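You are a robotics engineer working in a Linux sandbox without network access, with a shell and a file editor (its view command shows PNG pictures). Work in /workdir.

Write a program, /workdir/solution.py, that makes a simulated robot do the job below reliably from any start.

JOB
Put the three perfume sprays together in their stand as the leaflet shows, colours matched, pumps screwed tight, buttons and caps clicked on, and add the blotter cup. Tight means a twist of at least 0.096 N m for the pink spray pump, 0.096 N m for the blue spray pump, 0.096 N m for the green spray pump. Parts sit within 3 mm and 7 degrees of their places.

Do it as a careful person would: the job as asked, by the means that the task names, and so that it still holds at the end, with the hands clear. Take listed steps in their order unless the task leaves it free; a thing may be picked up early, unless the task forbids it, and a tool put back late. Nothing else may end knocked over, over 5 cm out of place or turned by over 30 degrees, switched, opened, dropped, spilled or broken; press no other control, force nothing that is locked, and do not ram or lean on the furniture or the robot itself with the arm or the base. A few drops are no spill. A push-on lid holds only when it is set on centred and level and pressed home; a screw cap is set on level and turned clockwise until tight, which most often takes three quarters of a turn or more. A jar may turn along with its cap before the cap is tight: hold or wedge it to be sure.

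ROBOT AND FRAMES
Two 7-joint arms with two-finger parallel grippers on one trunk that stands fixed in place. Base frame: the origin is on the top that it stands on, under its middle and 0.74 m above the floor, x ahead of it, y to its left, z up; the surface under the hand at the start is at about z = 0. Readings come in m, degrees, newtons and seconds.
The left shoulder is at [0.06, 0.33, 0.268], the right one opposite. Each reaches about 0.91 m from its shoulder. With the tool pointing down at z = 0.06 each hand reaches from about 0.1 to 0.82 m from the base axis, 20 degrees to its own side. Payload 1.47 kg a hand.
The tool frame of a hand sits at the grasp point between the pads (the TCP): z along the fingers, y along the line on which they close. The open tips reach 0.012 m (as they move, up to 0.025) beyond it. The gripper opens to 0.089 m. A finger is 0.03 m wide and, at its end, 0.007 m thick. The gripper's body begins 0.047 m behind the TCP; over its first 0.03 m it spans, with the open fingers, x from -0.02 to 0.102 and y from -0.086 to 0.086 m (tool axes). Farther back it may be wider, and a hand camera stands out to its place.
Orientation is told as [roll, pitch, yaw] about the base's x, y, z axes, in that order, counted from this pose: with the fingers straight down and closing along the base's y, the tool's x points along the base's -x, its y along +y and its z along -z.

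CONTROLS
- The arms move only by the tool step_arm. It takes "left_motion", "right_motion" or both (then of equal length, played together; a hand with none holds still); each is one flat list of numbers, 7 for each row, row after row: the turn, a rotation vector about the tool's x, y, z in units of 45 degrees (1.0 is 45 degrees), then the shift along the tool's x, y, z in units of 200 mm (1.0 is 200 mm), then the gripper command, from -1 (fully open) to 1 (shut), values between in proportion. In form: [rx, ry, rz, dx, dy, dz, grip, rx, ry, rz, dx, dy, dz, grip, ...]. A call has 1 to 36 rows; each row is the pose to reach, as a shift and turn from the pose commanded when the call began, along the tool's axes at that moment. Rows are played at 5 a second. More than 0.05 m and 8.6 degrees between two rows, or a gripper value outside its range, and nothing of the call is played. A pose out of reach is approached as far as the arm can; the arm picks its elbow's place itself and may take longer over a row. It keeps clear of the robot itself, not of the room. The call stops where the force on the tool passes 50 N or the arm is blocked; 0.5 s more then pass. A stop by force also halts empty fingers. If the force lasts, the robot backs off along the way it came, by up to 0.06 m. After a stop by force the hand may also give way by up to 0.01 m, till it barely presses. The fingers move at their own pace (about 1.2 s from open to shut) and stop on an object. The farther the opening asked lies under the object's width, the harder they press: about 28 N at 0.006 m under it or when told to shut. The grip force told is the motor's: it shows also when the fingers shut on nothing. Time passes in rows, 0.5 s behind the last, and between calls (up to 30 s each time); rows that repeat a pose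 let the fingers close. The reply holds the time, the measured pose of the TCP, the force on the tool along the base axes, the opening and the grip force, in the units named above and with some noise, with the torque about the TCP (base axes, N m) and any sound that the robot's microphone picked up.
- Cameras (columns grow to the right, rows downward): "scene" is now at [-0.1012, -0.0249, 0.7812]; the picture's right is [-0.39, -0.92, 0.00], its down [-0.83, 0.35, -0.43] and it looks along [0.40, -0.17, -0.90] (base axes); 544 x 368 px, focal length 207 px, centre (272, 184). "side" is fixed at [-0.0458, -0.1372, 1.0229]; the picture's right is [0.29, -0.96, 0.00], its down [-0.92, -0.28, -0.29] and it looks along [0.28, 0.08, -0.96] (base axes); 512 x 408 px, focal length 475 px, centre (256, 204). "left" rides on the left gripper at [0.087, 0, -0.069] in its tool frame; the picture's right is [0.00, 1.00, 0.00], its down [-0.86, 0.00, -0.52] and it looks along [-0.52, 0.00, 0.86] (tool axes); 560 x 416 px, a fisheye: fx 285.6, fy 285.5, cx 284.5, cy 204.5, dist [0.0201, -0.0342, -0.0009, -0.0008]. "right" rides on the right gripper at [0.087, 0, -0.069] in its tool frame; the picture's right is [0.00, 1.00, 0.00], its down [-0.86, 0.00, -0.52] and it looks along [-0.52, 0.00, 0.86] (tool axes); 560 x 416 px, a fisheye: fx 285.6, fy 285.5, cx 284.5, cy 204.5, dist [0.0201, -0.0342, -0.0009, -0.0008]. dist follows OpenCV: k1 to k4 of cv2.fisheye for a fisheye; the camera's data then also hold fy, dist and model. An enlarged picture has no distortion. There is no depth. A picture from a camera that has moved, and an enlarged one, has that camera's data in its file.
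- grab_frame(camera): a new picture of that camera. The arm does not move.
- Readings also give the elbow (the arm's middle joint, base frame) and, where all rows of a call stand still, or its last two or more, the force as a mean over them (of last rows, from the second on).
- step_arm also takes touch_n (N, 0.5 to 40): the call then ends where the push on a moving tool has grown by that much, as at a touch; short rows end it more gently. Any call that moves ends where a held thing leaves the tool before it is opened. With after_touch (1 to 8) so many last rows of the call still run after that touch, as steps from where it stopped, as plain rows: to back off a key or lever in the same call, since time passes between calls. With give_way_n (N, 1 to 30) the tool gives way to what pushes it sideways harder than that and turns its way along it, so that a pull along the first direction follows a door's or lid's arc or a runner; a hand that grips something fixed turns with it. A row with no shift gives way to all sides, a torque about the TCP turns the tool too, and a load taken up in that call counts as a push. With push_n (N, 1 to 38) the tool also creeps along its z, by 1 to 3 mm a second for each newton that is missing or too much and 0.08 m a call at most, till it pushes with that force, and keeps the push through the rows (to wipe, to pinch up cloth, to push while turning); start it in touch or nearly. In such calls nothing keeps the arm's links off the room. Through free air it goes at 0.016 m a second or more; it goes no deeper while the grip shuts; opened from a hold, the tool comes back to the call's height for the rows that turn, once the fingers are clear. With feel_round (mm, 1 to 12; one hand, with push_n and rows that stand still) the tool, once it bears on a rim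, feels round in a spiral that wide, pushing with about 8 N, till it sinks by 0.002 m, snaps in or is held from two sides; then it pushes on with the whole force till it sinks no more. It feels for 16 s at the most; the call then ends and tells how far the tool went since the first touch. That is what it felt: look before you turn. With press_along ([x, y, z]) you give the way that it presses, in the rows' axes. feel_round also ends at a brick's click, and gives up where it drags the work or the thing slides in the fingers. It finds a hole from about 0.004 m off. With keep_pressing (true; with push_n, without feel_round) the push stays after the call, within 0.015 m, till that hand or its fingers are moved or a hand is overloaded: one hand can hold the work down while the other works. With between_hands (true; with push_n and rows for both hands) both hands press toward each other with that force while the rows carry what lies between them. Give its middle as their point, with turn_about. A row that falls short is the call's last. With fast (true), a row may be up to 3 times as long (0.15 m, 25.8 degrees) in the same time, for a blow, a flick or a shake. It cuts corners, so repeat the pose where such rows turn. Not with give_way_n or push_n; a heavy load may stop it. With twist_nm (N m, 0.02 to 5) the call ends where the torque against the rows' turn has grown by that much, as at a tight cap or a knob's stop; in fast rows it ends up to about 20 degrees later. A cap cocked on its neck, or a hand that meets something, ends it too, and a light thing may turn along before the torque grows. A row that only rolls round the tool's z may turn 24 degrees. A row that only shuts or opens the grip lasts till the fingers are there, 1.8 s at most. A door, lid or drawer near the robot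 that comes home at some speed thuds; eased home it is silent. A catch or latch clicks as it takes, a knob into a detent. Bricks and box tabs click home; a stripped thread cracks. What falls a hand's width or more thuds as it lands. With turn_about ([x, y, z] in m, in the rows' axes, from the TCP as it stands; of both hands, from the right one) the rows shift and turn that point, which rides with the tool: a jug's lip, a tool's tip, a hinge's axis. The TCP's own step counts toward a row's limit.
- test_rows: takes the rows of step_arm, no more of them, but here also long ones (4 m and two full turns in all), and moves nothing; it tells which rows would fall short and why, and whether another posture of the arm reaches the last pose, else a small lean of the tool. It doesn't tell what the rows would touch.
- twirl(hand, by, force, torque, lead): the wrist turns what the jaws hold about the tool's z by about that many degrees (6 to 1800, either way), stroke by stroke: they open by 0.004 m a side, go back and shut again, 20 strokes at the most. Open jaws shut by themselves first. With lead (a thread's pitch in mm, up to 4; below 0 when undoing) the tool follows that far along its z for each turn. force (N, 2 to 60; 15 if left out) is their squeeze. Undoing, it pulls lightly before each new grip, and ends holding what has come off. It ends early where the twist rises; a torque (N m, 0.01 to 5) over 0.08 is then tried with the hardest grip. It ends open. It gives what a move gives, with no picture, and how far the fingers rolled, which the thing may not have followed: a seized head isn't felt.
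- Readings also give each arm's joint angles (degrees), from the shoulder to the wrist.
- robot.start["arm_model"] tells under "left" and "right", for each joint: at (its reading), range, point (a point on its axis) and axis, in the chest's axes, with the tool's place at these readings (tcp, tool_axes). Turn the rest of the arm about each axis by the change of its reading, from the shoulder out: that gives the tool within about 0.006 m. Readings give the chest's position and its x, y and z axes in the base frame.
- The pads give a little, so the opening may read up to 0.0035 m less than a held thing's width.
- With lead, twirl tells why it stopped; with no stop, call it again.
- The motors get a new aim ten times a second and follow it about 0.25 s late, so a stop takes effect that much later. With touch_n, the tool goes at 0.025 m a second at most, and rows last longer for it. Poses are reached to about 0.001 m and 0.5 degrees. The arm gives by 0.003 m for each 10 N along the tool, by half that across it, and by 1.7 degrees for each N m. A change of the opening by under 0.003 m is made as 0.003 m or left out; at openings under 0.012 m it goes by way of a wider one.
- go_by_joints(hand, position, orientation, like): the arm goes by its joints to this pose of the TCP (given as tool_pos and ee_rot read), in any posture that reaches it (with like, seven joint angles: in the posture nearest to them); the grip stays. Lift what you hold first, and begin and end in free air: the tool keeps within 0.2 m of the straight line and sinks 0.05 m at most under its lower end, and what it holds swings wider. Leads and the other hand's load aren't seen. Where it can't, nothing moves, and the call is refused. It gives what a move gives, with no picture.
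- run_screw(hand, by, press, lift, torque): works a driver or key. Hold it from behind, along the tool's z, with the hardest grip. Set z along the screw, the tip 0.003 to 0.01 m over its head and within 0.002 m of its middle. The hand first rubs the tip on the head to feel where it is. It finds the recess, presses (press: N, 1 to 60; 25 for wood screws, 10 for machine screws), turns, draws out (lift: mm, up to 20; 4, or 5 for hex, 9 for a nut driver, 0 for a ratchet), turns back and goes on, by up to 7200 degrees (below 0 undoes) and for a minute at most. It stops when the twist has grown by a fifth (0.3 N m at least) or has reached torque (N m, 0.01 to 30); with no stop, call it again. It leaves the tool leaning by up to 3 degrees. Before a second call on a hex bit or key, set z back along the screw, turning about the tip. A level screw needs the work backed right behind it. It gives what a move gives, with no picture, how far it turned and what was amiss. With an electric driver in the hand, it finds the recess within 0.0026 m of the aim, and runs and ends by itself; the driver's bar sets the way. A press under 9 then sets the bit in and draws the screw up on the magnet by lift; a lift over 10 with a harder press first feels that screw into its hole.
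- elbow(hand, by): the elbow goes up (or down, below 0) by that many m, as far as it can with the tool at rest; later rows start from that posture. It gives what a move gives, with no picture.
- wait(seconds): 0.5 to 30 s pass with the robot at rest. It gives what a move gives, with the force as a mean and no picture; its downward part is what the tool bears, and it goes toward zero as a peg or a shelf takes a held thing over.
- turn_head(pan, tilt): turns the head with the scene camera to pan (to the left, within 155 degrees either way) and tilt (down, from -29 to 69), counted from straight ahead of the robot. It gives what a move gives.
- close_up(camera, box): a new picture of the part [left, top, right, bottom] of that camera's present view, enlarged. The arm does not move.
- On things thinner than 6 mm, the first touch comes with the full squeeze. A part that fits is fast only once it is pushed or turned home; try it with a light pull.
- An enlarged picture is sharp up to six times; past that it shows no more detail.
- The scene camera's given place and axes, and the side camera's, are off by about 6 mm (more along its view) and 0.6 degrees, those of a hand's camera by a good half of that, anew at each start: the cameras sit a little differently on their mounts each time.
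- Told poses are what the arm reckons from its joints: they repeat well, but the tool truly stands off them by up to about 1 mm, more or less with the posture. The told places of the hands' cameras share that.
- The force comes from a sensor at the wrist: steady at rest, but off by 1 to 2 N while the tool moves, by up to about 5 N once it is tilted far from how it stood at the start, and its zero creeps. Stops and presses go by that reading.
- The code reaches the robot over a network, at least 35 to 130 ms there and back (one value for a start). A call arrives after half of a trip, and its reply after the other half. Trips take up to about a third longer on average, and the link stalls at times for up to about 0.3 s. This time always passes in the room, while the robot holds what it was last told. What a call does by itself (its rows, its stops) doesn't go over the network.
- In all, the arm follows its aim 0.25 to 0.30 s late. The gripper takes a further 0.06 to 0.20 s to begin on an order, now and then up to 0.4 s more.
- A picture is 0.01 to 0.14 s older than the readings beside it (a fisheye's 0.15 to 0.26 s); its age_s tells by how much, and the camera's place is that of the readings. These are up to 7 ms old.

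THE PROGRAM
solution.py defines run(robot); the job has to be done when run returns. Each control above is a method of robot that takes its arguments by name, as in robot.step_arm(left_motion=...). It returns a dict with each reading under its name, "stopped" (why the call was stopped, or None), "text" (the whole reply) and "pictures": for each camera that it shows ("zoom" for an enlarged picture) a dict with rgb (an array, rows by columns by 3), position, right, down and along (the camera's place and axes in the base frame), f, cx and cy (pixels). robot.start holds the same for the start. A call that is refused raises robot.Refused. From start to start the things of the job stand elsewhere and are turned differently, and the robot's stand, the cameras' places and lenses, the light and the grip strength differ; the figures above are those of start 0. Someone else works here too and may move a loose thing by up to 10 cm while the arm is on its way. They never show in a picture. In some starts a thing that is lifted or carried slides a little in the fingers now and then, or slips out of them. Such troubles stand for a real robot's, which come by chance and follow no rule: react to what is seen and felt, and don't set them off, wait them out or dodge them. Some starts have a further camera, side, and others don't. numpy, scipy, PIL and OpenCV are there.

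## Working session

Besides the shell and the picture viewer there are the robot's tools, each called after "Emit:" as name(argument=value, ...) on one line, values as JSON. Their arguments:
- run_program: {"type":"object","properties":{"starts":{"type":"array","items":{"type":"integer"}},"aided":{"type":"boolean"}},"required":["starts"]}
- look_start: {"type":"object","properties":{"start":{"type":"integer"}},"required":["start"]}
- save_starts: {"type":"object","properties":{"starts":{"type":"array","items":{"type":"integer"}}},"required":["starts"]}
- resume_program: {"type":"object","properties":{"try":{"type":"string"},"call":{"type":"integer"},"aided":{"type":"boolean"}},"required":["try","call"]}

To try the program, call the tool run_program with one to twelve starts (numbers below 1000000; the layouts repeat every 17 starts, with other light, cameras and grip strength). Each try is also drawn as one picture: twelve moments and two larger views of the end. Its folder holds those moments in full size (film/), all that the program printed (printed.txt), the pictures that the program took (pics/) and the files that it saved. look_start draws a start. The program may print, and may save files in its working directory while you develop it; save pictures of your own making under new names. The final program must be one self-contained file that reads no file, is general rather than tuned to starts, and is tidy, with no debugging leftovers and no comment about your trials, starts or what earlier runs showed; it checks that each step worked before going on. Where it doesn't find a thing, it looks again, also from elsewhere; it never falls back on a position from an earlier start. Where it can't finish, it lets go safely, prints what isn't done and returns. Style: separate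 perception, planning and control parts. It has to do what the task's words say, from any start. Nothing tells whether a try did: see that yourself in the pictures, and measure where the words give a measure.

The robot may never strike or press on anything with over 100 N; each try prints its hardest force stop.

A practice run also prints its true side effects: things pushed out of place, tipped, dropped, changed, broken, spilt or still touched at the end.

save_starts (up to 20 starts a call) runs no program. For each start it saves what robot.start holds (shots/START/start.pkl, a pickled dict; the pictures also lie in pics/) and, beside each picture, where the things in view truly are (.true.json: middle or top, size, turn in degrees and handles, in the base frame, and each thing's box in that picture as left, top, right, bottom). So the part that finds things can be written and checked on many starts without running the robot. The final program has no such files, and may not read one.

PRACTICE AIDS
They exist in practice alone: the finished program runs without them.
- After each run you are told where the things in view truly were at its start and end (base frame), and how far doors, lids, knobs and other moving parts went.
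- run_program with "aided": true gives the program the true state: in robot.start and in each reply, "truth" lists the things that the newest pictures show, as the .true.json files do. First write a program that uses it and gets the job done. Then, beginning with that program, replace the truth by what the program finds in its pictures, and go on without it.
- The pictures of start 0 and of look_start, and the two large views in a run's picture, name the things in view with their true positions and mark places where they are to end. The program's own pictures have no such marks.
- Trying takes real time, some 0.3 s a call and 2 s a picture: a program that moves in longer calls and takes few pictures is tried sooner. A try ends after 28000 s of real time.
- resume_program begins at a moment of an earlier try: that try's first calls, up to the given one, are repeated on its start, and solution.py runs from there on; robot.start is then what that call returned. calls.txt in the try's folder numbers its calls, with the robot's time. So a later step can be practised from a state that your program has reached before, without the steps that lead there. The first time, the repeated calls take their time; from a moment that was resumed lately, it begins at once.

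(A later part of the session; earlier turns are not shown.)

```bash
cd /workdir && cat src/35_fit.py src/40_find.py src/45_world.py
```

```text
# ----------------------------------------------------------------------------
# Perception: fitting models to pictures
# ----------------------------------------------------------------------------

def hidden(view, points, thing, skip=None, paint=None, margin=0.0012):
    """Which points the thing covers in this view, or backs with the same paint."""
    eye, local = transform(inverse(thing.pose), view.eye), transform(inverse(thing.pose), points)
    lengths = np.linalg.norm(local - eye, axis=1)
    rays = (local - eye) / lengths[:, None]
    covered = np.zeros(len(points), bool)
    for solid in thing.solids:
        nearest = rays @ (solid.centre - eye)
        close = np.linalg.norm(eye + nearest[:, None] * rays - solid.centre, axis=1) < solid.radius + margin
        if solid is skip or not close.any():
            continue
        steps = nearest[close, None] + np.linspace(-1, 1, int(np.clip(solid.radius / 0.0012, 8, 48))) * solid.radius
        if paint is None or solid.paint != paint:
            steps = np.minimum(steps, lengths[close, None] - margin)
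        steps = np.maximum(steps, 0.03)
        covered[close] |= solid.distance(eye + steps[..., None] * rays[close, None]).min(axis=1) < margin
    return covered


def visible_outline(view, thing, others):
    """For each painted solid: its paint, and the outline points and normals that the view can show."""
    blockers = [other for other in others + view.blockers if other.name != thing.name]
    for solid in thing.solids:
        if solid.paint is None:
            continue
        points, normals = outline_samples(view, thing.pose, solid, 160 if solid.radius > 0.05 else 70)
        points = transform(thing.pose, points)
        margin = 0.0006 + 2 * np.linalg.norm(view.eye - thing.centre) / view.f
        keep = view.shows(points, 5) & ~hidden(view, points, thing, solid, solid.paint, margin)
        for other in blockers:
            if keep.any():
                keep[keep] = ~hidden(view, points[keep], other, None, solid.paint, margin)
        if keep.any():
            yield solid.paint, points[keep], normals[keep]


def edge_gaps(view, paint, points, normals, reach):
    """How far (m) the seen edge lies outside each point, how clear it is, and the way that it is measured."""
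    depth = view.depth(points)
    scale = depth / view.f
    pixels = view.project(points)
    offsets, clarity = view.find_edges(pixels, normals, paint, np.clip(reach / np.median(scale), 2.5, 70))
    across = np.column_stack([normals, -((pixels - view.middle) * normals).sum(axis=1) / view.f])
    return offsets * scale, clarity, across @ view.camera[:3, :3].T, scale


def contrast(view, paint, points, normals, shifts, width):
    """For each shift of an outline: how much more of the paint lies inside it than outside, summed."""
    pixels = view.project(points + shifts[:, None])
    across = normals * max(width * view.f / np.median(view.depth(points)), 1.5)
    return (view.sample(view.score(paint), pixels - across) - view.sample(view.score(paint), pixels + across)).sum(axis=1)


def slide_to_outline(thing, views, others, reach):
    """The thing shifted over the table, in coarse steps, to where its outline suits the views best."""
    shifts = lattice(reach, 0.003)
    merits = sum(contrast(view, paint, points, normals, shifts, 0.003)
                 for view in views for paint, points, normals in visible_outline(view, thing, others))
    return thing.at(shifted(thing.pose, shifts[np.argmax(merits - np.linalg.norm(shifts, axis=1))]))


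def robust_step(slopes, gaps, weights, spreads, leeway, moved=0):
    """The change that best closes the gaps. Gaps far beyond their spreads count for little."""
    step = np.zeros(len(leeway))
    for _ in range(5):
        weighted = slopes.T * weights / (1 + ((gaps - slopes @ step) / spreads) ** 2)
        step = np.linalg.solve(weighted @ slopes + np.diag(leeway ** -2), weighted @ gaps - moved / leeway ** 2)
    return step


def nudged(pose, step, pivot):
    """The pose turned by step[3:] about the pivot and shifted by step[:3]."""
    return frame(Rotation.from_rotvec(step[3:]).as_matrix(), pivot + step[:3]) @ shifted(pose, -pivot)


Fit = collections.namedtuple("Fit", "pose agreement samples")


def fit_thing(thing, views, others, shift, spin, reach, axes=np.eye(3)):
    """Move the model till its outline lies on the pictures' edges.

    shift (m) and spin (degrees) tell how far its place may be off, along and about the
    axes. The agreement is the share of the visible outline that has an edge close by.
    """
    leeway = np.concatenate([np.broadcast_to(shift, 3), np.radians(np.broadcast_to(spin, 3))]) + 1e-7
    pose, moved, agreeing = thing.pose, np.zeros(6), []
    for search in [max(reach * 0.55 ** k, 0.0015) for k in range(int(np.log(reach / 0.001) / 0.6) + 3)]:
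        pivot = transform(pose, thing.solids[0].centre)
        slopes, gaps, weights, spreads, agreeing = [], [], [], [], []
        for view in views:
            for paint, points, normals in visible_outline(view, thing.at(pose), others):
                gap, clarity, across, scale = edge_gaps(view, paint, points, normals, search)
                slopes.append(np.hstack([across @ axes, np.cross(points - pivot, across) @ axes]))
                gaps.append(gap)
                weights.append(ramp(clarity, 0.15, 0.5) / (0.0002 + 0.7 * scale) ** 2)
                spreads.append(np.maximum(0.35 * search, 0.7 * scale))
                agreeing.append((clarity > 0.2) * ramp(np.abs(gap) / (0.0003 + (0.8 + 0.002 * view.f) * scale), 1.6, 0.4))
        if not gaps:
            return Fit(pose, 0.0, 0)
        step = robust_step(*map(np.concatenate, (slopes, gaps, weights, spreads)), leeway, moved)
        moved += step
        pose = nudged(pose, (step.reshape(2, 3) @ axes.T).ravel(), pivot)
    agreeing = np.concatenate(agreeing)
    return Fit(pose, agreeing.mean(), len(agreeing))


def fit_slab(slab, views, others, shift):
    return fit_thing(slab, views, others, (shift, shift, 0), (0, 0, np.degrees(shift / 0.1)), 1.2 * shift)


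def fit_part(part, views, others, shift, spin):
    """Fit a part that rests on something level: it may have slid and, unless it is round from above, turned."""
    turnable = part.kind == "bottle" or abs(part.axis[2]) < 0.9
    return fit_thing(part, views, others, (shift, shift, 0), (0, 0, spin * turnable), 1.2 * shift)


def fit_across(part, view, others, shift):
    """Fit a part to one view by shifting it across the line of sight alone."""
    return fit_thing(part, [view], others, (shift, shift, 0), 0, 1.2 * shift, axes_along(part.centre - view.eye))


# Straight pieces of a finger's outline: two ends and the outward side, as (x, out from the pad, z from the tip).
FINGER_EDGES = np.array([
    [(0.016, 0.003, -0.00252), (0.016, 0.006, -0.00252), (0, 0, 1)],
    [(0.016, 0.00689, -0.005), (0.016, 0.00689, -0.015), (0, 1, 0)],
    [(0.00787, 0.0139, -0.016), (0.00787, 0.0139, -0.029), (0, 1, 0)],
    [(0.011, -0.0002, -0.00169), (-0.011, -0.0002, -0.00169), (0, -1, 0)],
    [(-0.01405, -0.0002, -0.005), (-0.01405, -0.0002, -0.033), (0, -1, 0)],
])


def finger_outline(view):
    """Points on both fingers' outlines, with their normals in the picture."""
    share = np.linspace(0, 1, 8)[:, None, None]
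    start, end, outward = FINGER_EDGES.transpose(1, 0, 2)
    line = start + share * (end - start) + (0, view.opening / 2, fingertip(view.opening))
    points, ahead, beside = (transform(view.tool, np.vstack([p.reshape(-1, 3), p.reshape(-1, 3) * (1, -1, 1)]))
                             for p in (line, line + 0.1 * (end - start), line + 0.001 * outward))
    pixels = view.project(points)
    normals = unit((view.project(ahead) - pixels) @ [[0, -1], [1, 0]])
    return points, normals * np.sign(((view.project(beside) - pixels) * normals).sum(axis=1))[:, None]


def fit_mount(views, mount):
    """The camera's true place on the gripper, from pictures of its own fingers, and how well they agree."""
    leeway = np.array([0.005] * 3 + [np.radians(0.4)] * 3)
    shifts, merits = lattice(0.015, 0.0015, 3), 0
    for view in views:
        view.set_mount(mount)
        merits = merits + contrast(view, "black", *finger_outline(view), -shifts @ view.tool[:3, :3].T, 0.0012)
    moved = np.append(shifts[np.argmax(merits)], np.zeros(3))
    mount = shifted(mount, moved[:3])
    for search in (0.002, 0.002, 0.001, 0.0007, 0.0005):
        slopes, gaps, clear = [], [], []
        for view in views:
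            view.set_mount(mount)
            points, normals = finger_outline(view)
            gap, clarity, across, _ = edge_gaps(view, "black", points, normals, search)
            slopes.append(-np.hstack([across @ view.tool[:3, :3], np.cross(points - view.eye, across) @ view.tool[:3, :3]]))
            gaps.append(gap)
            clear.append((clarity > 0.3) & view.shows(points, 5))
        slopes, gaps, clear = map(np.concatenate, (slopes, gaps, clear))
        step = robust_step(slopes, gaps, clear / 0.0001 ** 2, 0.25 * search, leeway, moved)
        moved += step
        mount = nudged(mount, step, mount[:3, 3])
    return mount, np.mean(clear & (np.abs(gaps) < 0.00015))


def refine_mount(views, mount, things, others):
    """The mount, turned about the fingertips so that one hand's views of the things agree best."""
    pivot = 0.012 * Z
    slopes, gaps, weights = [], [], []
    for view, (k, thing) in itertools.product(views, enumerate(things)):
        for paint, points, normals in visible_outline(view, thing, others) if view.shows(thing.centre) else []:
            gap, clarity, across, scale = edge_gaps(view, paint, points, normals, 0.003)
            slope = np.zeros((len(points), len(things) + 1, 3))
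            slope[:, k] = across
            slope[:, -1] = -np.cross(points - transform(view.tool, pivot), across) @ view.tool[:3, :3]
            slopes.append(slope.reshape(len(points), -1))
            gaps.append(gap)
            weights.append(ramp(clarity, 0.15, 0.5) / (0.002 + 2 * scale) ** 2)
    if not gaps:
        return mount
    leeway = np.array([0.003, 0.003, 0.0005] * len(things) + [np.radians(0.4)] * 3)
    step = robust_step(*map(np.concatenate, (slopes, gaps, weights)), 0.001, leeway)
    return nudged(mount, np.append(np.zeros(3), step[-3:]), pivot)


# ----------------------------------------------------------------------------
# Perception: finding things in several views
# ----------------------------------------------------------------------------

class Chart:
    """A level grid over part of the table; rows run along y, columns along x."""

    def __init__(self, low, high, cell):
        self.low, self.cell = np.array(low[:2]), cell
        self.size = tuple(int(n) for n in np.ceil((np.array(high[:2]) - self.low) / cell))

    def point(self, row, column):
        return np.append(self.low + self.cell * np.array([column, row]), 0)

    def places(self):
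        return np.array([self.point(row, column) for column, row in np.ndindex(self.size)])

    def warp(self, view, image, z, method=cv2.INTER_LINEAR):
        """The image as it falls on the level plane at height z; 0 outside the picture."""
        mapping = view.plane_map(frame(origin=(*self.low, z))) * (self.cell, self.cell, 1)
        return cv2.warpPerspective(image, mapping, self.size, flags=method | cv2.WARP_INVERSE_MAP)

    def votes(self, views, paint, z):
        """The share of the views that see the paint at each place."""
        seen = sum(self.warp(view, view.unblocked.astype(np.float32), z) for view in views)
        return sum(self.warp(view, view.score(paint) * view.unblocked, z) for view in views) / (seen + 0.3)


def best_views(views, points, others, count):
    """The views that show the points most fully and closely."""
    merits = []
    for view in views:
        shown = view.shows(points)
        for other in others + view.blockers:
            if shown.any():
                shown[shown] = ~hidden(view, points[shown], other)
        merits.append(shown.mean() ** 3 * np.sqrt(view.f / np.linalg.norm(view.eye - points.mean(axis=0))))
    return [views[k] for k in np.argsort(merits)[::-1][:count] if merits[k] > 0.1 * max(merits)]


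def find_slab(kind, views, others):
    """The stand or the pump holder, roughly, by its long level top; or None."""
    model = Thing(kind)
    top = model.solids[0]
    chart = Chart(*WORK_AREA, 0.004)
    votes = chart.votes(views, top.paint, top.centre[2] + top.half[2])
    line = np.arange(-40, 41) * chart.cell
    plane = np.stack(np.meshgrid(line, line, 0), -1)[:, :, 0]
    yaws, matches = range(0, 180, 3), []
    for yaw in yaws:
        outside = Box(*(both_ways(half) for half in top.half[:2]), (-1, 1)).distance(plane @ turn(Z, yaw))
        inner, outer = outside < -0.002, (outside > 0.008) & (outside < 0.028)
        matches.append(cv2.filter2D(votes, -1, inner / inner.sum() - outer / outer.sum(), borderType=cv2.BORDER_CONSTANT))
    merits, best_yaws = np.max(matches, axis=0), np.argmax(matches, axis=0)
    peaks = np.argwhere((merits == ndimage.maximum_filter(merits, 31)) & (merits > max(0.2, 0.5 * merits.max())))
    fits = []
    for row, column in peaks:
        guess = model.at(frame(turn(Z, yaws[best_yaws[row, column]]), chart.point(row, column)))
        near = best_views(views, transform(guess.pose, top.skin(0.03)), others, 8)
        fits.append(fit_slab(slide_to_outline(guess, near, others, 0.03), near, others, 0.006))
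    fit = max(fits, key=lambda fit: fit.agreement, default=None)
    return model.at(fit.pose) if fit and fit.agreement > 0.3 else None


def read_strips(stand, views, others):
    """The stand turned so that its coloured strips face its -y, and each colour's pocket; or None."""
    patch = np.array([(x, -0.0365, z) for x in np.linspace(-0.011, 0.011, 5) for z in (0.013, 0.0145, 0.016)])
    readings = []
    for pose in (stand.pose, stand.pose @ frame(turn(Z, 180))):
        scores, weights = np.zeros((3, 3)), np.full((3, 1), 1.0)
        for view, (k, pocket) in itertools.product(views, enumerate(POCKETS)):
            points = transform(pose, patch + pocket * X)
            height = 0.011 * view.f * -unit(view.eye - points[7]) @ pose[:3, 1] / np.linalg.norm(view.eye - points[7])
            shown = view.shows(points) & (height > 2)
            for other in others + view.blockers:
                if shown.any():
                    shown &= ~hidden(view, points, other)
            weight = min(height, 8) * shown / len(points)
            scores[k] += [weight @ view.sample(view.score(colour), view.project(points)) for colour in COLOURS]
            weights[k] += weight.sum()
        for order in itertools.permutations(range(3)):
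            readings.append(((scores / weights)[order, range(3)].sum(), pose, order))
    readings.sort(key=lambda reading: -reading[0])
    merit, pose, order = readings[0]
    if merit < 1.2 or merit - readings[1][0] < 0.4:
        return None
    return stand.at(pose), {colour: POCKETS[k] for colour, k in zip(COLOURS, order)}


def resting_axes(kind):
    """The ways in which a part may rest on something level: one list of turns for each."""
    yaws = [turn(Z, yaw) for yaw in range(0, 360, 20)]
    lying = [yaw @ turn(Y, 90) for yaw in yaws]
    if kind == "bottle":
        return [yaws[:9], lying, [axes @ turn(Z, 90) for axes in lying]]
    if kind == "pump":
        return [lying[:9], lying[9:]]
    return [yaws[:1], lying if kind == "cup" else lying[:9]]


def rested(part, axes, place, level):
    """The part turned so, with its main solid over the place, resting at that level."""
    pose = frame(axes, place - axes @ part.solids[0].centre)
    return part.at(shifted(pose, (level - part.at(pose).bottom) * Z))


def match_part(model, turns, place, level, views):
    """The turn and the shift near the place at which the model's outline suits the views best."""
    shifts, guesses = lattice(0.018 if model.radius > 0.025 else 0.009, 0.003), []
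    for axes in turns:
        pose = rested(model, axes, place, level).pose
        merits, count = 0, 0
        for view, solid in itertools.product(views, model.solids[:2 if model.kind == "pump" else 1]):
            points, normals = outline_samples(view, pose, solid, 24)
            merits = merits + contrast(view, solid.paint, transform(pose, points), normals, shifts, 0.003)
            count += len(points)
        guesses.append((merits.max() / count, shifted(pose, shifts[merits.argmax()])))
    return max(guesses, key=lambda guess: guess[0])


def levels_near(place, others):
    """Heights on which something at this place could rest."""
    levels = {0.0}
    for other in others:
        for solid in other.solids if other.kind in ("stand", "holder") else []:
            top = solid.centre[2] + solid.half[2]
            if solid.distance(transform(inverse(other.pose), place + top * Z)) < 0.015:
                levels |= {POCKET_FLOOR, STAND_TOP} if other.kind == "stand" else {0.008, 0.05}
    return levels


def find_spots(paints, views, area, known):
    """(paint, place) wherever most views agree on a paint above the table, apart from the known things."""
    chart = Chart(*area, 0.002)
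    heights = np.arange(0.006, 0.066, 0.006)
    table = cv2.GaussianBlur(chart.votes(views, "table", 0), (0, 0), 10)
    spots = []
    for paint in paints:
        votes = np.max([cv2.GaussianBlur(chart.votes(views, paint, z), (0, 0), 1.2) for z in heights], axis=0)
        peaks = (votes > 0.4) & (votes > 0.85 * ndimage.maximum_filter(votes, 17))
        labels, count = ndimage.label(ndimage.binary_dilation(peaks, iterations=2))
        for row, column in ndimage.center_of_mass(peaks, labels, range(1, count + 1)):
            place = chart.point(row, column)
            near = [thing for thing in known if thing.distance(place + np.outer(heights, Z)).min() < 0.003]
            on_table = table[int(row), int(column)] > 0.2 or any(thing.kind in ("stand", "holder") for thing in near)
            if on_table and not any(solid.paint == paint or thing.kind == "mast" for thing in near for solid in thing.solids):
                spots.append((paint, place))
    return spots


def sight_parts(models, place, views, others):
    """How well each of the models, all of one paint, explains what the views show at the place."""
    guesses = [(*match_part(model, turns, place, level, views[:3]), model)
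               for model in models for turns in resting_axes(model.kind) for level in levels_near(place, others)]
    sightings = []
    for merit, pose, model in sorted(guesses, key=lambda guess: -guess[0])[:4]:
        if merit > 0.1:
            fit = fit_part(model.at(pose), views, others, 0.005, 12)
            sightings.append((fit.agreement * ramp(fit.samples, 0, 40), model.at(fit.pose)))
    return sightings


def choose_parts(sightings, others):
    """The best sighting of each part, such that no two share a place."""
    found = []
    for agreement, part in sorted(sightings, key=lambda sighting: -sighting[0]):
        core = transform(part.pose, part.solids[0].centre)
        if agreement > 0.45 and not any(other.name == part.name or (other.kind != "stand" and other.distance(core) < 0.003)
                                        for other in found + others):
            found.append(part)
    return found


# ----------------------------------------------------------------------------
# Perception: what is known of the table
# ----------------------------------------------------------------------------

class Clutter:
    """Everything that has no model, as a height map and the distances to it."""

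    LEVELS = np.concatenate([np.arange(0, 0.04, 0.004), np.arange(0.04, 0.1, 0.01), np.arange(0.1, 0.45, 0.019)])
    CHART = Chart(*WORK_AREA, 0.003)

    def __init__(self, heights=None):
        self.heights = np.full(self.CHART.size[::-1], TALLEST) if heights is None else heights
        beside = [cv2.distanceTransform((self.heights < max(z, 0.001)).astype(np.uint8), cv2.DIST_L2, cv2.DIST_MASK_PRECISE)
                  for z in self.LEVELS]
        beside = np.clip((np.array(beside) - 0.5) * self.CHART.cell, -0.001, 0.2) ** 2
        self.distances = np.sqrt([(beside[:k + 1] + np.float32((z - self.LEVELS[:k + 1, None, None]) ** 2)).min(axis=0)
                                  for k, z in enumerate(self.LEVELS)])

    @classmethod
    def carve(cls, views, known):
        """Whatever no view can see the table through, the known things aside, counts as taken."""
        foreign, labels = 255, []
        for view in views:
            label = np.where(view.score("table") > 0.5, 1, foreign).astype(np.uint8)
            for thing in sorted(known, key=lambda thing: transform(thing.pose, thing.vertices)[:, 2].max()):
                top = transform(thing.pose, thing.vertices)[:, 2].max()
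                view.paint_over(label, thing, 2 + int(np.searchsorted(cls.LEVELS, top)),
                                int(1.5 + 0.003 * view.f / np.linalg.norm(view.eye - thing.centre)))
            labels.append(np.where(view.score("table") > 0.5, 1, label) * view.unblocked)
        heights = np.zeros(cls.CHART.size[::-1])
        standing = np.ones(heights.shape, bool)
        for k, z in list(enumerate(cls.LEVELS))[1:]:
            seen = np.array([cls.CHART.warp(view, label, z, cv2.INTER_NEAREST) for view, label in zip(views, labels)])
            free, taken = ((seen > 0) & (seen <= k + 1)).sum(axis=0), (seen == foreign).sum(axis=0)
            if k == 1:
                standing = (taken > 3 * free + 0.3 * ((seen > 1).sum(axis=0) - taken)) | (seen == 0).all(axis=0)
                standing = ndimage.binary_opening(standing, np.ones((2, 2)))
            else:
                standing &= taken >= 6 * free
            heights[standing] = min(cls.LEVELS[k + 1], TALLEST)
            if z > TALLEST:
                break
        return cls(ndimage.grey_closing(heights, 3))

    def distance(self, points):
        cells = (points[..., :2] - self.CHART.low) / self.CHART.cell
        levels = np.interp(points[..., 2], self.LEVELS, np.arange(len(self.LEVELS)))
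        return ndimage.map_coordinates(self.distances, [levels, cells[..., 1], cells[..., 0]], order=1, mode="nearest")


class World:
    def __init__(self, shoulders):
        self.fixtures = robot_fixtures(shoulders)
        self.things, self.last_seen = {}, {}
        self.pockets = {}
        self.clutter = Clutter()

    def __getitem__(self, name):
        return self.things[name]

    def __contains__(self, name):
        return name in self.things

    def put(self, thing):
        self.things[thing.name] = thing
        return thing

    def forget(self, name):
        if name in self.things:
            self.last_seen[name] = self.things.pop(name)

    def others(self, *names):
        return [thing for thing in self.things.values() if thing.name not in names] + self.fixtures

    def clearance(self, points, ignored=(), reach=0.03):
        """Each point's distance to the nearest obstacle but the table, exact up to the reach."""
        flat = points.reshape(-1, 3)
        distances, things = self.clutter.distance(flat), self.others(*ignored)
        centres = np.array([thing.centre for thing in things])
        radii = np.array([thing.radius for thing in things]) + reach
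        nearby = 2 * centres @ flat.T - np.einsum("ij,ij->i", flat, flat) > ((centres ** 2).sum(axis=1) - radii ** 2)[:, None]
        for thing, near in zip(things, nearby):
            if near.any():
                distances[near] = np.minimum(distances[near], thing.distance(flat[near]))
        return distances.reshape(points.shape[:-1])
```

```bash
cd /workdir && cat src/50_kinematics.py src/55_route.py src/60_grasp.py src/65_plan.py
```

```text
# ----------------------------------------------------------------------------
# Planning: the arms' kinematics
# ----------------------------------------------------------------------------

class Chain:
    """One arm's joints (radians). Every method works on many postures at once."""

    LIMITS = np.radians([(-130, 130), (-75, 80), (-60, 60), (45, 170), (-150, 150), (-70, 135), (-155, 155)])

    def __init__(self, start, hand):
        model = start["arm_model"][hand]
        chest = frame(np.array(start["chest axes"]).T, start["chest position"])
        self.rest = np.radians(model["at"])
        self.points = transform(chest, model["point"])
        self.axes = unit(np.array(model["axis"]) @ chest[:3, :3].T)
        self.tool = chest @ frame(nearest_axes(np.transpose(model["tool_axes"])), model["tcp"])
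        self.shoulder = self.points[1]
        self.sense = np.sign(self.axes[0, 2])

    def forward(self, joints):
        """Tool poses, and each joint's axis and a point on it."""
        spin, shift = np.tile(np.eye(3), (len(joints), 1, 1)), np.zeros((len(joints), 3))
        axes, points = [], []
        for axis, point, angle in zip(self.axes, self.points, (joints - self.rest).T[..., None, None]):
            axes.append(spin @ axis)
            points.append(spin @ point + shift)
            cross = np.cross(np.eye(3), axis)
            spin = spin @ (np.eye(3) + np.sin(angle) * cross + (1 - np.cos(angle)) * (cross @ cross))
            shift = points[-1] - spin @ point
        poses = np.tile(np.eye(4), (len(joints), 1, 1))
        poses[:, :3, :3], poses[:, :3, 3] = spin, shift
        return poses @ self.tool, np.stack(axes, 1), np.stack(points, 1)

    def first_guess(self, goals):
        """Elbow up, arm turned toward the wrist, camera turned as the goal has it."""
        wrist = goals[:, :3, 3] - 0.2 * goals[:, :3, 2] - self.shoulder
        azimuth = heading(wrist.T)
        camera_side = goals[:, :3, 0] + goals[:, :3, 2] * (goals[:, 2, 0] / (1 - goals[:, 2, 2] + 1e-6))[:, None]
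        joints = np.tile([0.0, -10, 0, 120, 0, 50, 0], (len(goals), 1))
        joints[:, 0] = self.sense * azimuth
        joints[:, 6] = -self.sense * wrap(heading(camera_side.T) - azimuth)
        return np.radians(joints)

    def solve(self, goals, guess=None, steps=30):
        """Postures for the goals, and which of them are reached."""
        goals = np.asarray(goals)
        joints = self.first_guess(goals) if guess is None else np.array(guess)
        for step in range(steps):
            joints = np.clip(joints, *self.LIMITS.T)
            poses, axes, points = self.forward(joints)
            twist = Rotation.from_matrix(goals[:, :3, :3] @ poses[:, :3, :3].swapaxes(1, 2)).as_rotvec()
            error = np.hstack([goals[:, :3, 3] - poses[:, :3, 3], 0.3 * twist])
            slopes = np.concatenate([np.cross(axes, poses[:, None, :3, 3] - points), 0.3 * axes], axis=2)
            change = joints * (0, 0, -0.3 * (step < steps - 6), 0, 0, 0, 0)
            rest = error[..., None] - slopes.swapaxes(1, 2) @ change[..., None]
            change += (slopes @ np.linalg.solve(slopes.swapaxes(1, 2) @ slopes + 2e-4 * np.eye(6), rest))[..., 0]
            joints = joints + change * 0.5 / np.maximum(np.abs(change).max(axis=1, keepdims=True), 0.5)
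        return joints, np.linalg.norm(error, axis=1) < 0.0005

    def links(self, joints):
        """Balls that cover wrist and forearm: centres and radii."""
        poses, axes, points = self.forward(joints)
        elbow, wrist = points[:, 3], points[:, 5]
        back = axes[:, 4] * np.sign(np.sum(axes[:, 4] * (elbow - wrist), axis=1, keepdims=True))
        centres = ([poses[:, :3, 3] - depth * poses[:, :3, 2] for depth in (0.2, 0.23, 0.26)]
                   + [wrist + side * axes[:, 5] for side in (-0.025, 0.025)]
                   + [wrist + length * back for length in np.arange(1, 7) * 0.05])
        return np.stack(centres, axis=1), np.array([0.045] * 3 + [0.05] * 2 + [0.055] * 6)

    def strain(self, joints):
        """Grows as a posture nears the joints' limits."""
        room = np.degrees(np.minimum(joints - self.LIMITS[:, 0], self.LIMITS[:, 1] - joints))
        return (ramp(room, 25, 0) ** 2).sum(axis=1) + 0.2 * (joints[:, 4] ** 2 + 0.2 * joints[:, 6] ** 2)


# ----------------------------------------------------------------------------
# Planning: clearance and routes
# ----------------------------------------------------------------------------

CRUISE = 0.36
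STATIONS = ((-70, 0.26), (-42, 0.40), (-25, 0.24), (-15, 0.46), (20, 0.42), (30, 0.24), (70, 0.3))
PARKING = (70, 0.42, 0)


def station_pose(chain, azimuth, radius, lean=20):
    """A place to look from. The azimuth counts outward, away from the other arm."""
    azimuth *= np.sign(chain.shoulder[1])
    return frame(tool_axes(azimuth + 180, lean), chain.shoulder * (1, 1, 0) + turn(Z, azimuth) @ (radius, 0, CRUISE))


def carried(poses, points):
    """The points, given in a moving frame, at each of its poses."""
    poses = np.asarray(poses)
    return points @ poses[:, :3, :3].swapaxes(1, 2) + poses[:, None, :3, 3]


@functools.lru_cache(maxsize=None)
def finger_skin(*openings):
    """Points on the fingers, the closer together the nearer the tips."""
    return np.vstack([solid.skin(0.004 if k < 4 else 0.009)
                      for opening in openings for k, solid in enumerate(finger_solids(opening))])


BODY_SKIN = np.vstack([solid.skin(0.014) for solid in GRIPPER_BODY])


def body_clearance(world, tools, ignored=(), coarseness=1):
    """For each tool pose, the room round the gripper's body and camera, less an allowance."""
    points = carried(tools, BODY_SKIN[::coarseness])
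    return np.minimum(world.clearance(points, ignored), points[..., 2]).min(axis=1) - 0.004


def link_clearance(world, chain, joints, ignored=()):
    """For each posture, the room round wrist and forearm, less an allowance."""
    centres, radii = chain.links(joints)
    return (np.minimum(world.clearance(centres, ignored, 0.1), centres[..., 2]) - radii).min(axis=1) - 0.008


def plan_route(world, chain, joints, start, goal, openings, held=None):
    """Poses that lead up, across and down to the goal, and the posture there.

    held is the thing in the hand, placed in the tool's frame.
    """
    ignored = (held.name,) if held else ()
    load = [transform(held.pose, solid.skin(0.01)) for solid in held.solids] if held else []
    skin = np.vstack([finger_skin(*np.round(openings, 2))[::3]] + load)
    levels = np.array([start[2, 3], np.clip(start[2, 3], goal[2, 3], goal[2, 3] + 0.06)])
    for height in np.append(np.arange(levels.min(), CRUISE, 0.03), CRUISE):
        heights = np.maximum(levels, height)
        ends = [shifted(pose, (z - pose[2, 3]) * Z) for pose, z in zip((start, goal), heights)]
        (first, last), _ = chain.solve(ends, [joints, chain.solve([goal])[0][0]])
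        shares = np.linspace(0, 1, 2 + int(np.abs(last - first).max() / 0.1))[:, None]
        postures = first + shares * (last - first)
        across = chain.forward(postures)[0]
        across[:, 2, 3] = np.linspace(*heights, len(across))
        across[[0, -1]] = ends
        points = carried(across, skin)
        room = np.min([np.minimum(world.clearance(points, ignored), points[..., 2]).min(axis=1),
                       body_clearance(world, across, ignored), link_clearance(world, chain, postures, ignored)], axis=0)
        if room.min() > 0.018 or (room.min() > 0.006 and room.min() >= min(room[0], room[-1]) - 0.001):
            break
    return list(across) + [goal], last


# ----------------------------------------------------------------------------
# Planning: how to hold a part where it lies and where it is to go
# ----------------------------------------------------------------------------

SPINS = np.array([frame(turn(Z, angle)) for angle in range(0, 360, 15)])
LEANS = tuple(range(-165, 181, 15))
ALL_ROUND = tuple(range(len(SPINS)))
UPWARD = np.outer((0.04, 0.09, 0.15), Z)

# Where the pads may bear: a stretch along the part's axis, the width there, the spins that suit, and a cost.
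GRIP_SITES = {
    "bottle": [(0.022, 0.05, 0.0238, (0, 12), 0), (0.022, 0.05, 0.0358, (6, 18), 0.1)],
    "pump": [(0, COLLAR_TOP, 0.0242, ALL_ROUND, 0), (COLLAR_TOP, CROWN_TOP, 0.0168, ALL_ROUND, 2.5),
             (TUBE_END, TUBE_END + 0.016, 0.003, ALL_ROUND, 3.5)],
    "button": [(0, 0.013, 0.013, ALL_ROUND, 0)],
    "cap": [(0, 0.027, 0.024, ALL_ROUND, 0)],
    "cup": [(0.022, 0.052, 0.0336, ALL_ROUND, 0)],
}

# pose: the tool in the part's frame, before it is spun about the part's axis
Grip = collections.namedtuple("Grip", "cost lean pose width spins")
# empty, loaded: the ways out from the tool's pose, as offsets, without and with the part
Hold = collections.namedtuple("Hold", "cost tool opening empty loaded")
# goal: the part at the pose that it is taken to
Transfer = collections.namedtuple("Transfer", "cost hand grip pick place goal")
Visit = collections.namedtuple("Visit", "hand hold")


def grip_pose(lean, height, width, across, depth):
    """The tool's pose at which the part's axis, at this height, lies so far across the pads and so deep in them."""
    axes = tool_axes(0, lean)
    return frame(axes, height * Z - axes @ (across, 0, fingertip(width) - depth))


@functools.lru_cache(maxsize=None)
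def grips_for(kind):
    """Every sound way to hold this kind of part; the more of it lies well inside the pads, the cheaper."""
    part, grips = Thing(kind, pose=frame()), []
    for (low, high, width, spins, cost), lean in itertools.product(GRIP_SITES[kind], LEANS):
        line = np.outer(np.linspace(low, high, 20), Z)
        skin = np.vstack([finger_skin(width), BODY_SKIN + 0.003 * Z])
        for across, depth in itertools.product(np.arange(-4, 5) * 0.003, (1.5, 3, 4.5, 6, 7.5, 9, 10.5, 13, 16)):
            pose = grip_pose(lean, (low + high) / 2, width, across, depth / 1000)
            x, _, z = transform(inverse(pose), line).T
            inside = ramp(np.abs(x), 0.0145, 0.010) * ramp(fingertip(width) - z, 0.0005, 0.005)
            borne = inside.mean() * (high - low) / min(high - low, 0.022)
            if borne > 0.4 and part.distance(transform(pose, skin)).min() > -0.0002:
                grips.append(Grip(cost + 2.5 * (1 - min(borne, 1)) + 25 * abs(across) + 0.01 * abs(depth - 11),
                                  lean, pose, width, spins))
    return grips


def working_grip(part):
    """From straight above: round a pump's collar to screw it, else with shut fingertips on the top to press it."""
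    if part.kind == "pump":
        return Grip(0, 0, grip_pose(0, 0.002, 0.0242, 0, 0), 0.0242, ALL_ROUND)
    return Grip(0, 0, grip_pose(0, part.vertices[:, 2].max(), 0, 0, 0), 0.0, ALL_ROUND)


def clamped(part, tool, meant):
    """The part in the tool's frame, once the pads have centred and squared it to the pose that was meant."""
    seen = inverse(tool) @ part.pose
    pivot, middle = (transform(pose, part.solids[0].centre) for pose in (meant, seen))
    pitch = Rotation.from_matrix(seen[:3, :3] @ meant[:3, :3].T).as_rotvec() * Y
    return part.at(nudged(meant, np.append((middle - pivot) * (1, 0, 1), pitch), pivot))


def crowding(room):
    return 2.5 * ramp(room, 0.007, 0.0012) ** 2 if room > 0.0012 else np.inf


class Berth:
    """The ways in which one arm can hold a part at one pose.

    With a lift the part gets there straight down from that high; without, it has to be got out.
    vetoes are tool poses at which the arm has failed.
    """

    def __init__(self, world, hand, chain, vetoes, part, grips, lift, cost):
        self.world, self.hand, self.part, self.lift = world, hand, part, lift
        self.ignored = (part.name,)
        self.load = transform(part.pose, np.vstack([solid.skin(0.004) for solid in part.solids]))
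        samples = {grip.lean: grip.pose for grip in sorted(grips, key=lambda grip: -grip.cost)}
        tools = np.concatenate([part.pose @ SPINS @ pose for pose in samples.values()])
        self.rough = dict(zip(samples, cost + self.rate(chain, tools, vetoes).reshape(len(samples), -1)))
        self.least = {key: self.rough[key[0]][list(key[1])].min() for key in {(grip.lean, grip.spins) for grip in grips}}
        self.holds = {}

    def rate(self, chain, tools, vetoes):
        """The cost of posture, tilt and view at each tool pose; the exact place in the pads hardly bears on them."""
        tilt = np.degrees(np.arccos(np.clip(-tools[:, 2, 2], -1, 1)))
        sight = tools[:, :3, :3] @ unit((0.087, 0, -0.085))
        costs = 0.5 * (tilt / 45) ** 2 + 1.2 * ramp(sight[:, 2], 0.55, 0.1)
        for veto in vetoes:
            alike = np.einsum("nij,ij->n", tools[:, :3, :3], veto[:3, :3]) > 1 + 2 * np.cos(np.radians(25))
            costs[alike & (np.linalg.norm(tools[:, :3, 3] - veto[:3, 3], axis=1) < 0.05)] += 4
        live = (tilt < 92) & (np.abs(tools[:, 2, 1]) < 0.55)
        if live.any():
            live[live] = body_clearance(self.world, tools[live], self.ignored, 5) > -0.012
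        if live.any():
            joints, reached = chain.solve(tools[live])
            room = link_clearance(self.world, chain, joints, self.ignored)
            costs[live] += np.where(reached & (room > 0), chain.strain(joints) + ramp(room, 0.02, 0) ** 2
                                    + self.blocked(tools[live]) + self.trespass(chain, joints, tools[live]), np.inf)
        return np.where(live, costs, np.inf)

    def trespass(self, chain, joints, tools):
        """A cost for coming near the other arm's base, which the robot gives a wide berth."""
        centres, radii = chain.links(joints)
        base = max(self.world.fixtures[1:], key=lambda base: np.linalg.norm(base.centre - chain.shoulder))
        room = np.minimum((base.distance(centres) - radii).min(axis=1), base.distance(carried(tools, BODY_SKIN[::5])).min(axis=1))
        return 5 * ramp(room, 0.11, 0.02) ** 2

    def blocked(self, tools):
        """A cost for each tool pose from which the camera can't see the part."""
        eyes = carried(tools, np.array([(0.087, 0, -0.069)]))
        middle = transform(self.part.pose, self.part.solids[0].centre)
        rays = middle + unit(eyes - middle) * np.arange(0.015, 0.09, 0.005)[:, None]
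        return ramp(self.world.clearance(rays, self.ignored).min(axis=1), 0.005, -0.002) * 1.5

    def finger_room(self, tools, opening, around_part):
        """The room round the fingers at each tool pose; none where they come too near the table."""
        points, room = carried(tools, finger_skin(opening)), np.full(len(tools), -1.0)
        aloft = points[..., 2].min(axis=1) > 0.0018
        if aloft.any():
            room[aloft] = self.world.clearance(points[aloft], self.ignored, 0.01).min(axis=1)
            if around_part:
                room[aloft] = np.minimum(room[aloft], self.part.distance(points[aloft]).min(axis=1) + 0.001)
        return room

    def way_out(self, tool, opening, ways, loaded):
        """The roomiest of the ways (lists of offsets), earlier ones preferred, with its cost."""
        best = (np.inf, None)
        for k, way in enumerate(ways):
            corners = [np.zeros(3), *way]
            offsets = np.vstack([np.linspace(a, b, 2 + int(np.linalg.norm(b - a) / 0.008))[1:]
                                 for a, b in zip(corners, corners[1:])] + [way[-1] + UPWARD])
            tools = np.array([shifted(tool, offset) for offset in offsets])
            room = self.finger_room(tools, opening, not loaded).min()
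            if room > 0.0012 and loaded and not self.lift:
                room = min(room, 0.002 + self.world.clearance(self.load + offsets[:, None], self.ignored, 0.01).min())
            if room > 0.0012 and body_clearance(self.world, tools, self.ignored).min() > 0:
                best = min(best, (crowding(room) + 0.3 * min(k, 2), way), key=lambda option: option[0])
            if best[0] < 0.3 * (k + 1):
                break
        return best

    def hold(self, grip, bound=np.inf):
        """The best spin, opening and ways in and out for this grip; None if there is none within the bound."""
        best, searched = self.holds.get(id(grip), (None, 0))
        if best is None and searched < bound:
            best = self.search(grip, bound)
            self.holds[id(grip)] = best, bound
        return best if best and best.cost < bound else None

    def search(self, grip, bound):
        spins = np.array([k for k in grip.spins if self.rough[grip.lean][k] < bound], int)
        tools = self.part.pose @ SPINS[spins] @ grip.pose
        fitting = self.finger_room(tools, grip.width, False) > 0.0012
        spins, tools = spins[fitting], tools[fitting]
        if not len(spins):
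            return None
        body = body_clearance(self.world, tools, self.ignored)
        costs = np.where(body > 0, self.rough[grip.lean][spins] + ramp(body, 0.015, 0) ** 2, np.inf)
        options = []
        for opening in (grip.width + 0.014, grip.width + 0.006) if grip.width else (0.0,):
            room = self.finger_room(tools, opening, bool(grip.width))
            options += [(cost, crowding(free), tool, opening) for cost, free, tool in zip(costs, room, tools)]
        best = None
        for cost, tight, tool, opening in sorted(options, key=lambda option: option[0] + option[1]):
            if cost + tight >= bound:
                break
            level = [unit(way * (1, 1, 0)) for way in (-tool[:3, 2], tool[:3, 0], -tool[:3, 0], tool[:3, 1], -tool[:3, 1])]
            ways = [[-0.06 * tool[:3, 2]], [0.06 * Z]] + [[0.04 * way, 0.04 * way + 0.03 * Z] for way in level[:3]]
            empty_cost, empty = self.way_out(tool, opening, ways, False)
            if cost + max(tight, empty_cost) >= bound:
                continue
            ways = [[(self.lift or 0.06) * Z]]
            if not self.lift:
                ways += [[0.003 * Z, 0.003 * Z + 0.035 * way, 0.06 * Z + 0.035 * way] for way in level]
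            loaded_cost, loaded = self.way_out(tool, grip.width, ways, True)
            cost += max(tight, empty_cost, loaded_cost)
            if cost < bound:
                best, bound = Hold(cost, tool, opening, empty, loaded), cost
        return best


def best_transfer(sources, targets, bound):
    """The cheapest way for one hand to take the part from one of its berths to another; or None."""
    options = [(grip.cost, source.least[grip.lean, grip.spins], target.least[grip.lean, grip.spins], grip, source, target)
               for source, target in itertools.product(sources, targets) if source.hand == target.hand
               for grip in grips_for(source.part.kind)]
    best = None
    for cost, least_pick, least_place, grip, source, target in sorted(options, key=lambda option: sum(option[:3])):
        if cost + least_pick + least_place >= bound - 0.05:
            break
        pick = source.hold(grip, bound - cost - least_place)
        place = pick and target.hold(grip, bound - cost - pick.cost)
        if place:
            best = Transfer(cost + pick.cost + place.cost, source.hand, grip, pick, place, target.part)
            bound = best.cost
    return best


# ----------------------------------------------------------------------------
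# Planning: where each part belongs, and how to get it there
# ----------------------------------------------------------------------------

# Heights of a part's foot over the pocket's floor: when it is home, when it rests loose, and when it meets its seat.
Seat = collections.namedtuple("Seat", "home loose rim")
SEATS = {
    "bottle": Seat(0.0, 0.0, STAND_TOP - POCKET_FLOOR),
    "pump": Seat(COLLAR_HOME, COLLAR_HOME + 0.006, BOTTLE_TOP - TUBE_END),
    "button": Seat(COLLAR_HOME + CROWN_TOP, COLLAR_HOME + 0.0261, COLLAR_HOME + STEM_TOP),
    "cap": Seat(COLLAR_HOME + COLLAR_TOP, COLLAR_HOME + 0.0145, COLLAR_HOME + CROWN_TOP + 0.013),
    "cup": Seat(0.0, 0.0, STAND_TOP - POCKET_FLOOR),
}


def support_of(part):
    """The name of the thing that tells where the part's seat is."""
    return f"{part.colour} pump" if part.kind in ("button", "cap") else "stand"


def seat_pose(world, part, height):
    support = world[support_of(part)]
    if support.kind == "stand":
        return support.pose @ frame(origin=(world.pockets.get(part.colour, CUP_POCKET), 0, POCKET_FLOOR + height))
    return shifted(support.pose, (height - COLLAR_HOME) * Z)


def seat_offset(world, part):
    return transform(inverse(seat_pose(world, part, 0)), part.pose[:3, 3])


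def is_on_seat(world, part):
    seat, (x, y, z) = SEATS[part.kind], seat_offset(world, part)
    return np.hypot(x, y) < 0.003 and seat.home - 0.003 < z < seat.loose + 0.005 and angle_between(part.axis, Z) < 10


def sight_on_seat(world, part, view):
    """The part as this view shows it on its seat, at some height between home and loose; or None."""
    seat = SEATS[part.kind]
    model = Thing(part.kind, part.colour, solids=solids_of(part.kind, part.colour, STAND_TOP - POCKET_FLOOR))
    others = world.others(part.name, "stand", *[f"{part.colour} {kind}" for kind in ("pump", "button") if part.kind == "cap"])
    places = [model.at(seat_pose(world, part, height)) for height in np.linspace(seat.home, seat.loose + 0.001, 15)]
    fit = max((fit_across(place, view, others, 0.002) for place in places[::7]), key=lambda fit: fit.agreement)
    sight = unit(model.at(fit.pose).centre - view.eye)
    misses = [np.linalg.norm(np.cross(place.centre - view.eye, sight)) for place in places]
    return part.at(places[np.argmin(misses)].pose) if fit.agreement > 0.45 and min(misses) < 0.0025 else None


def open_spots(world, part, goal, count):
    """Places on the table with much room round them, near the part and its goal."""
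    places = Chart((0.1, -0.6), (0.55, 0.75), 0.025).places()
    low, high = (world.clearance(places + z * Z, (part.name,), 0.2) for z in (0.005, 0.15))
    detour = sum(np.linalg.norm((places - end) * (1, 1, 0), axis=1) for end in (part.centre, goal))
    merits = np.where(low > part.radius + 0.015, ramp(low, 0, 0.09) + ramp(high, 0.05, 0.22) - detour, -np.inf)
    spots = []
    while len(spots) < count and np.isfinite(merits.max()):
        spots.append(places[np.argmax(merits)])
        merits[np.linalg.norm(places - spots[-1], axis=1) < 0.09] = -np.inf
    return spots


def resting_places(part, spot):
    """The part at the spot in each way that it can rest, right way up if it stands."""
    return [rested(part, turn(Z, yaw) @ turns[0], spot, 0.0)
            for turns in resting_axes(part.kind) for yaw in range(0, 360, 30)
            if yaw == 0 or turns[0][2, 2] < 0.5 or (part.kind == "bottle" and yaw < 180)]


class Planner:
    DEAREST = 16.0       # a plan that costs more is not tried
    GOOD_ENOUGH = 5.5    # a direct plan below this cost is taken at once

    def __init__(self, world, chains):
        self.world, self.chains = world, chains
        self.vetoes = {hand: [] for hand in chains}
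        self.busy_hand = HANDS[0]
        self.set_downs = collections.Counter()

    def berths(self, part, lift=None, cost=0.0, grips=None, hands=HANDS):
        return [Berth(self.world, hand, self.chains[hand], self.vetoes[hand], part, grips or grips_for(part.kind),
                      lift, cost + 0.15 * (hand != self.busy_hand)) for hand in hands]

    def transfer(self, part):
        """The part's next move: onto its seat, or to a place on the table from where that is easier; or None."""
        seat = SEATS[part.kind]
        sources = self.berths(part)
        targets = [berth for drop in ((0, 0.002, 0.004) if part.kind == "pump" else (0,))
                   for berth in self.berths(part.at(seat_pose(self.world, part, seat.loose + drop)),
                                            seat.rim + 0.008 - seat.loose - drop, 400 * drop)]
        best = best_transfer(sources, targets, self.DEAREST)
        if best and best.cost < self.GOOD_ENOUGH + 2 * self.set_downs[part.name]:
            return best
        bound = best.cost if best else 2 * self.DEAREST
        hands = {berth.hand for berth in targets if np.isfinite(min(berth.least.values()))}
        for tried, spot in enumerate(open_spots(self.world, part, targets[0].part.centre, 8)):
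            if tried > 2 and best:
                break
            onward = [(best_transfer(self.berths(rest, hands=sorted(hands)), targets, min(bound - 2, self.DEAREST)), rest)
                      for rest in resting_places(part, spot)]
            for second, rest in sorted((pair for pair in onward if pair[0]), key=lambda pair: pair[0].cost)[:6]:
                first = best_transfer(sources, self.berths(rest, 0.03), min(bound - second.cost - 1.5, self.DEAREST))
                if first:
                    best, bound = first, first.cost + second.cost + 1.5
        return best

    def visit(self, part):
        """The hand and the hold with which to work on a part where it sits; or None."""
        grip = working_grip(part)
        visits = [Visit(berth.hand, berth.hold(grip, self.DEAREST)) for berth in self.berths(part, 0.001, grips=[grip])]
        return min((visit for visit in visits if visit.hold), key=lambda visit: visit.hold.cost, default=None)

    def put_down(self, hand, part, grip):
        """A place on the table for the part in the hand: the part there and the hold; or None."""
        for spot in open_spots(self.world, part, self.chains[hand].shoulder + 0.35 * X, 8):
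            holds = [(rest, self.berths(rest, 0.03, grips=[grip], hands=[hand])[0].hold(grip, self.DEAREST))
                     for rest in resting_places(part, spot)]
            if any(hold for _, hold in holds):
                return min((pair for pair in holds if pair[1]), key=lambda pair: pair[1].cost)
        return None
```

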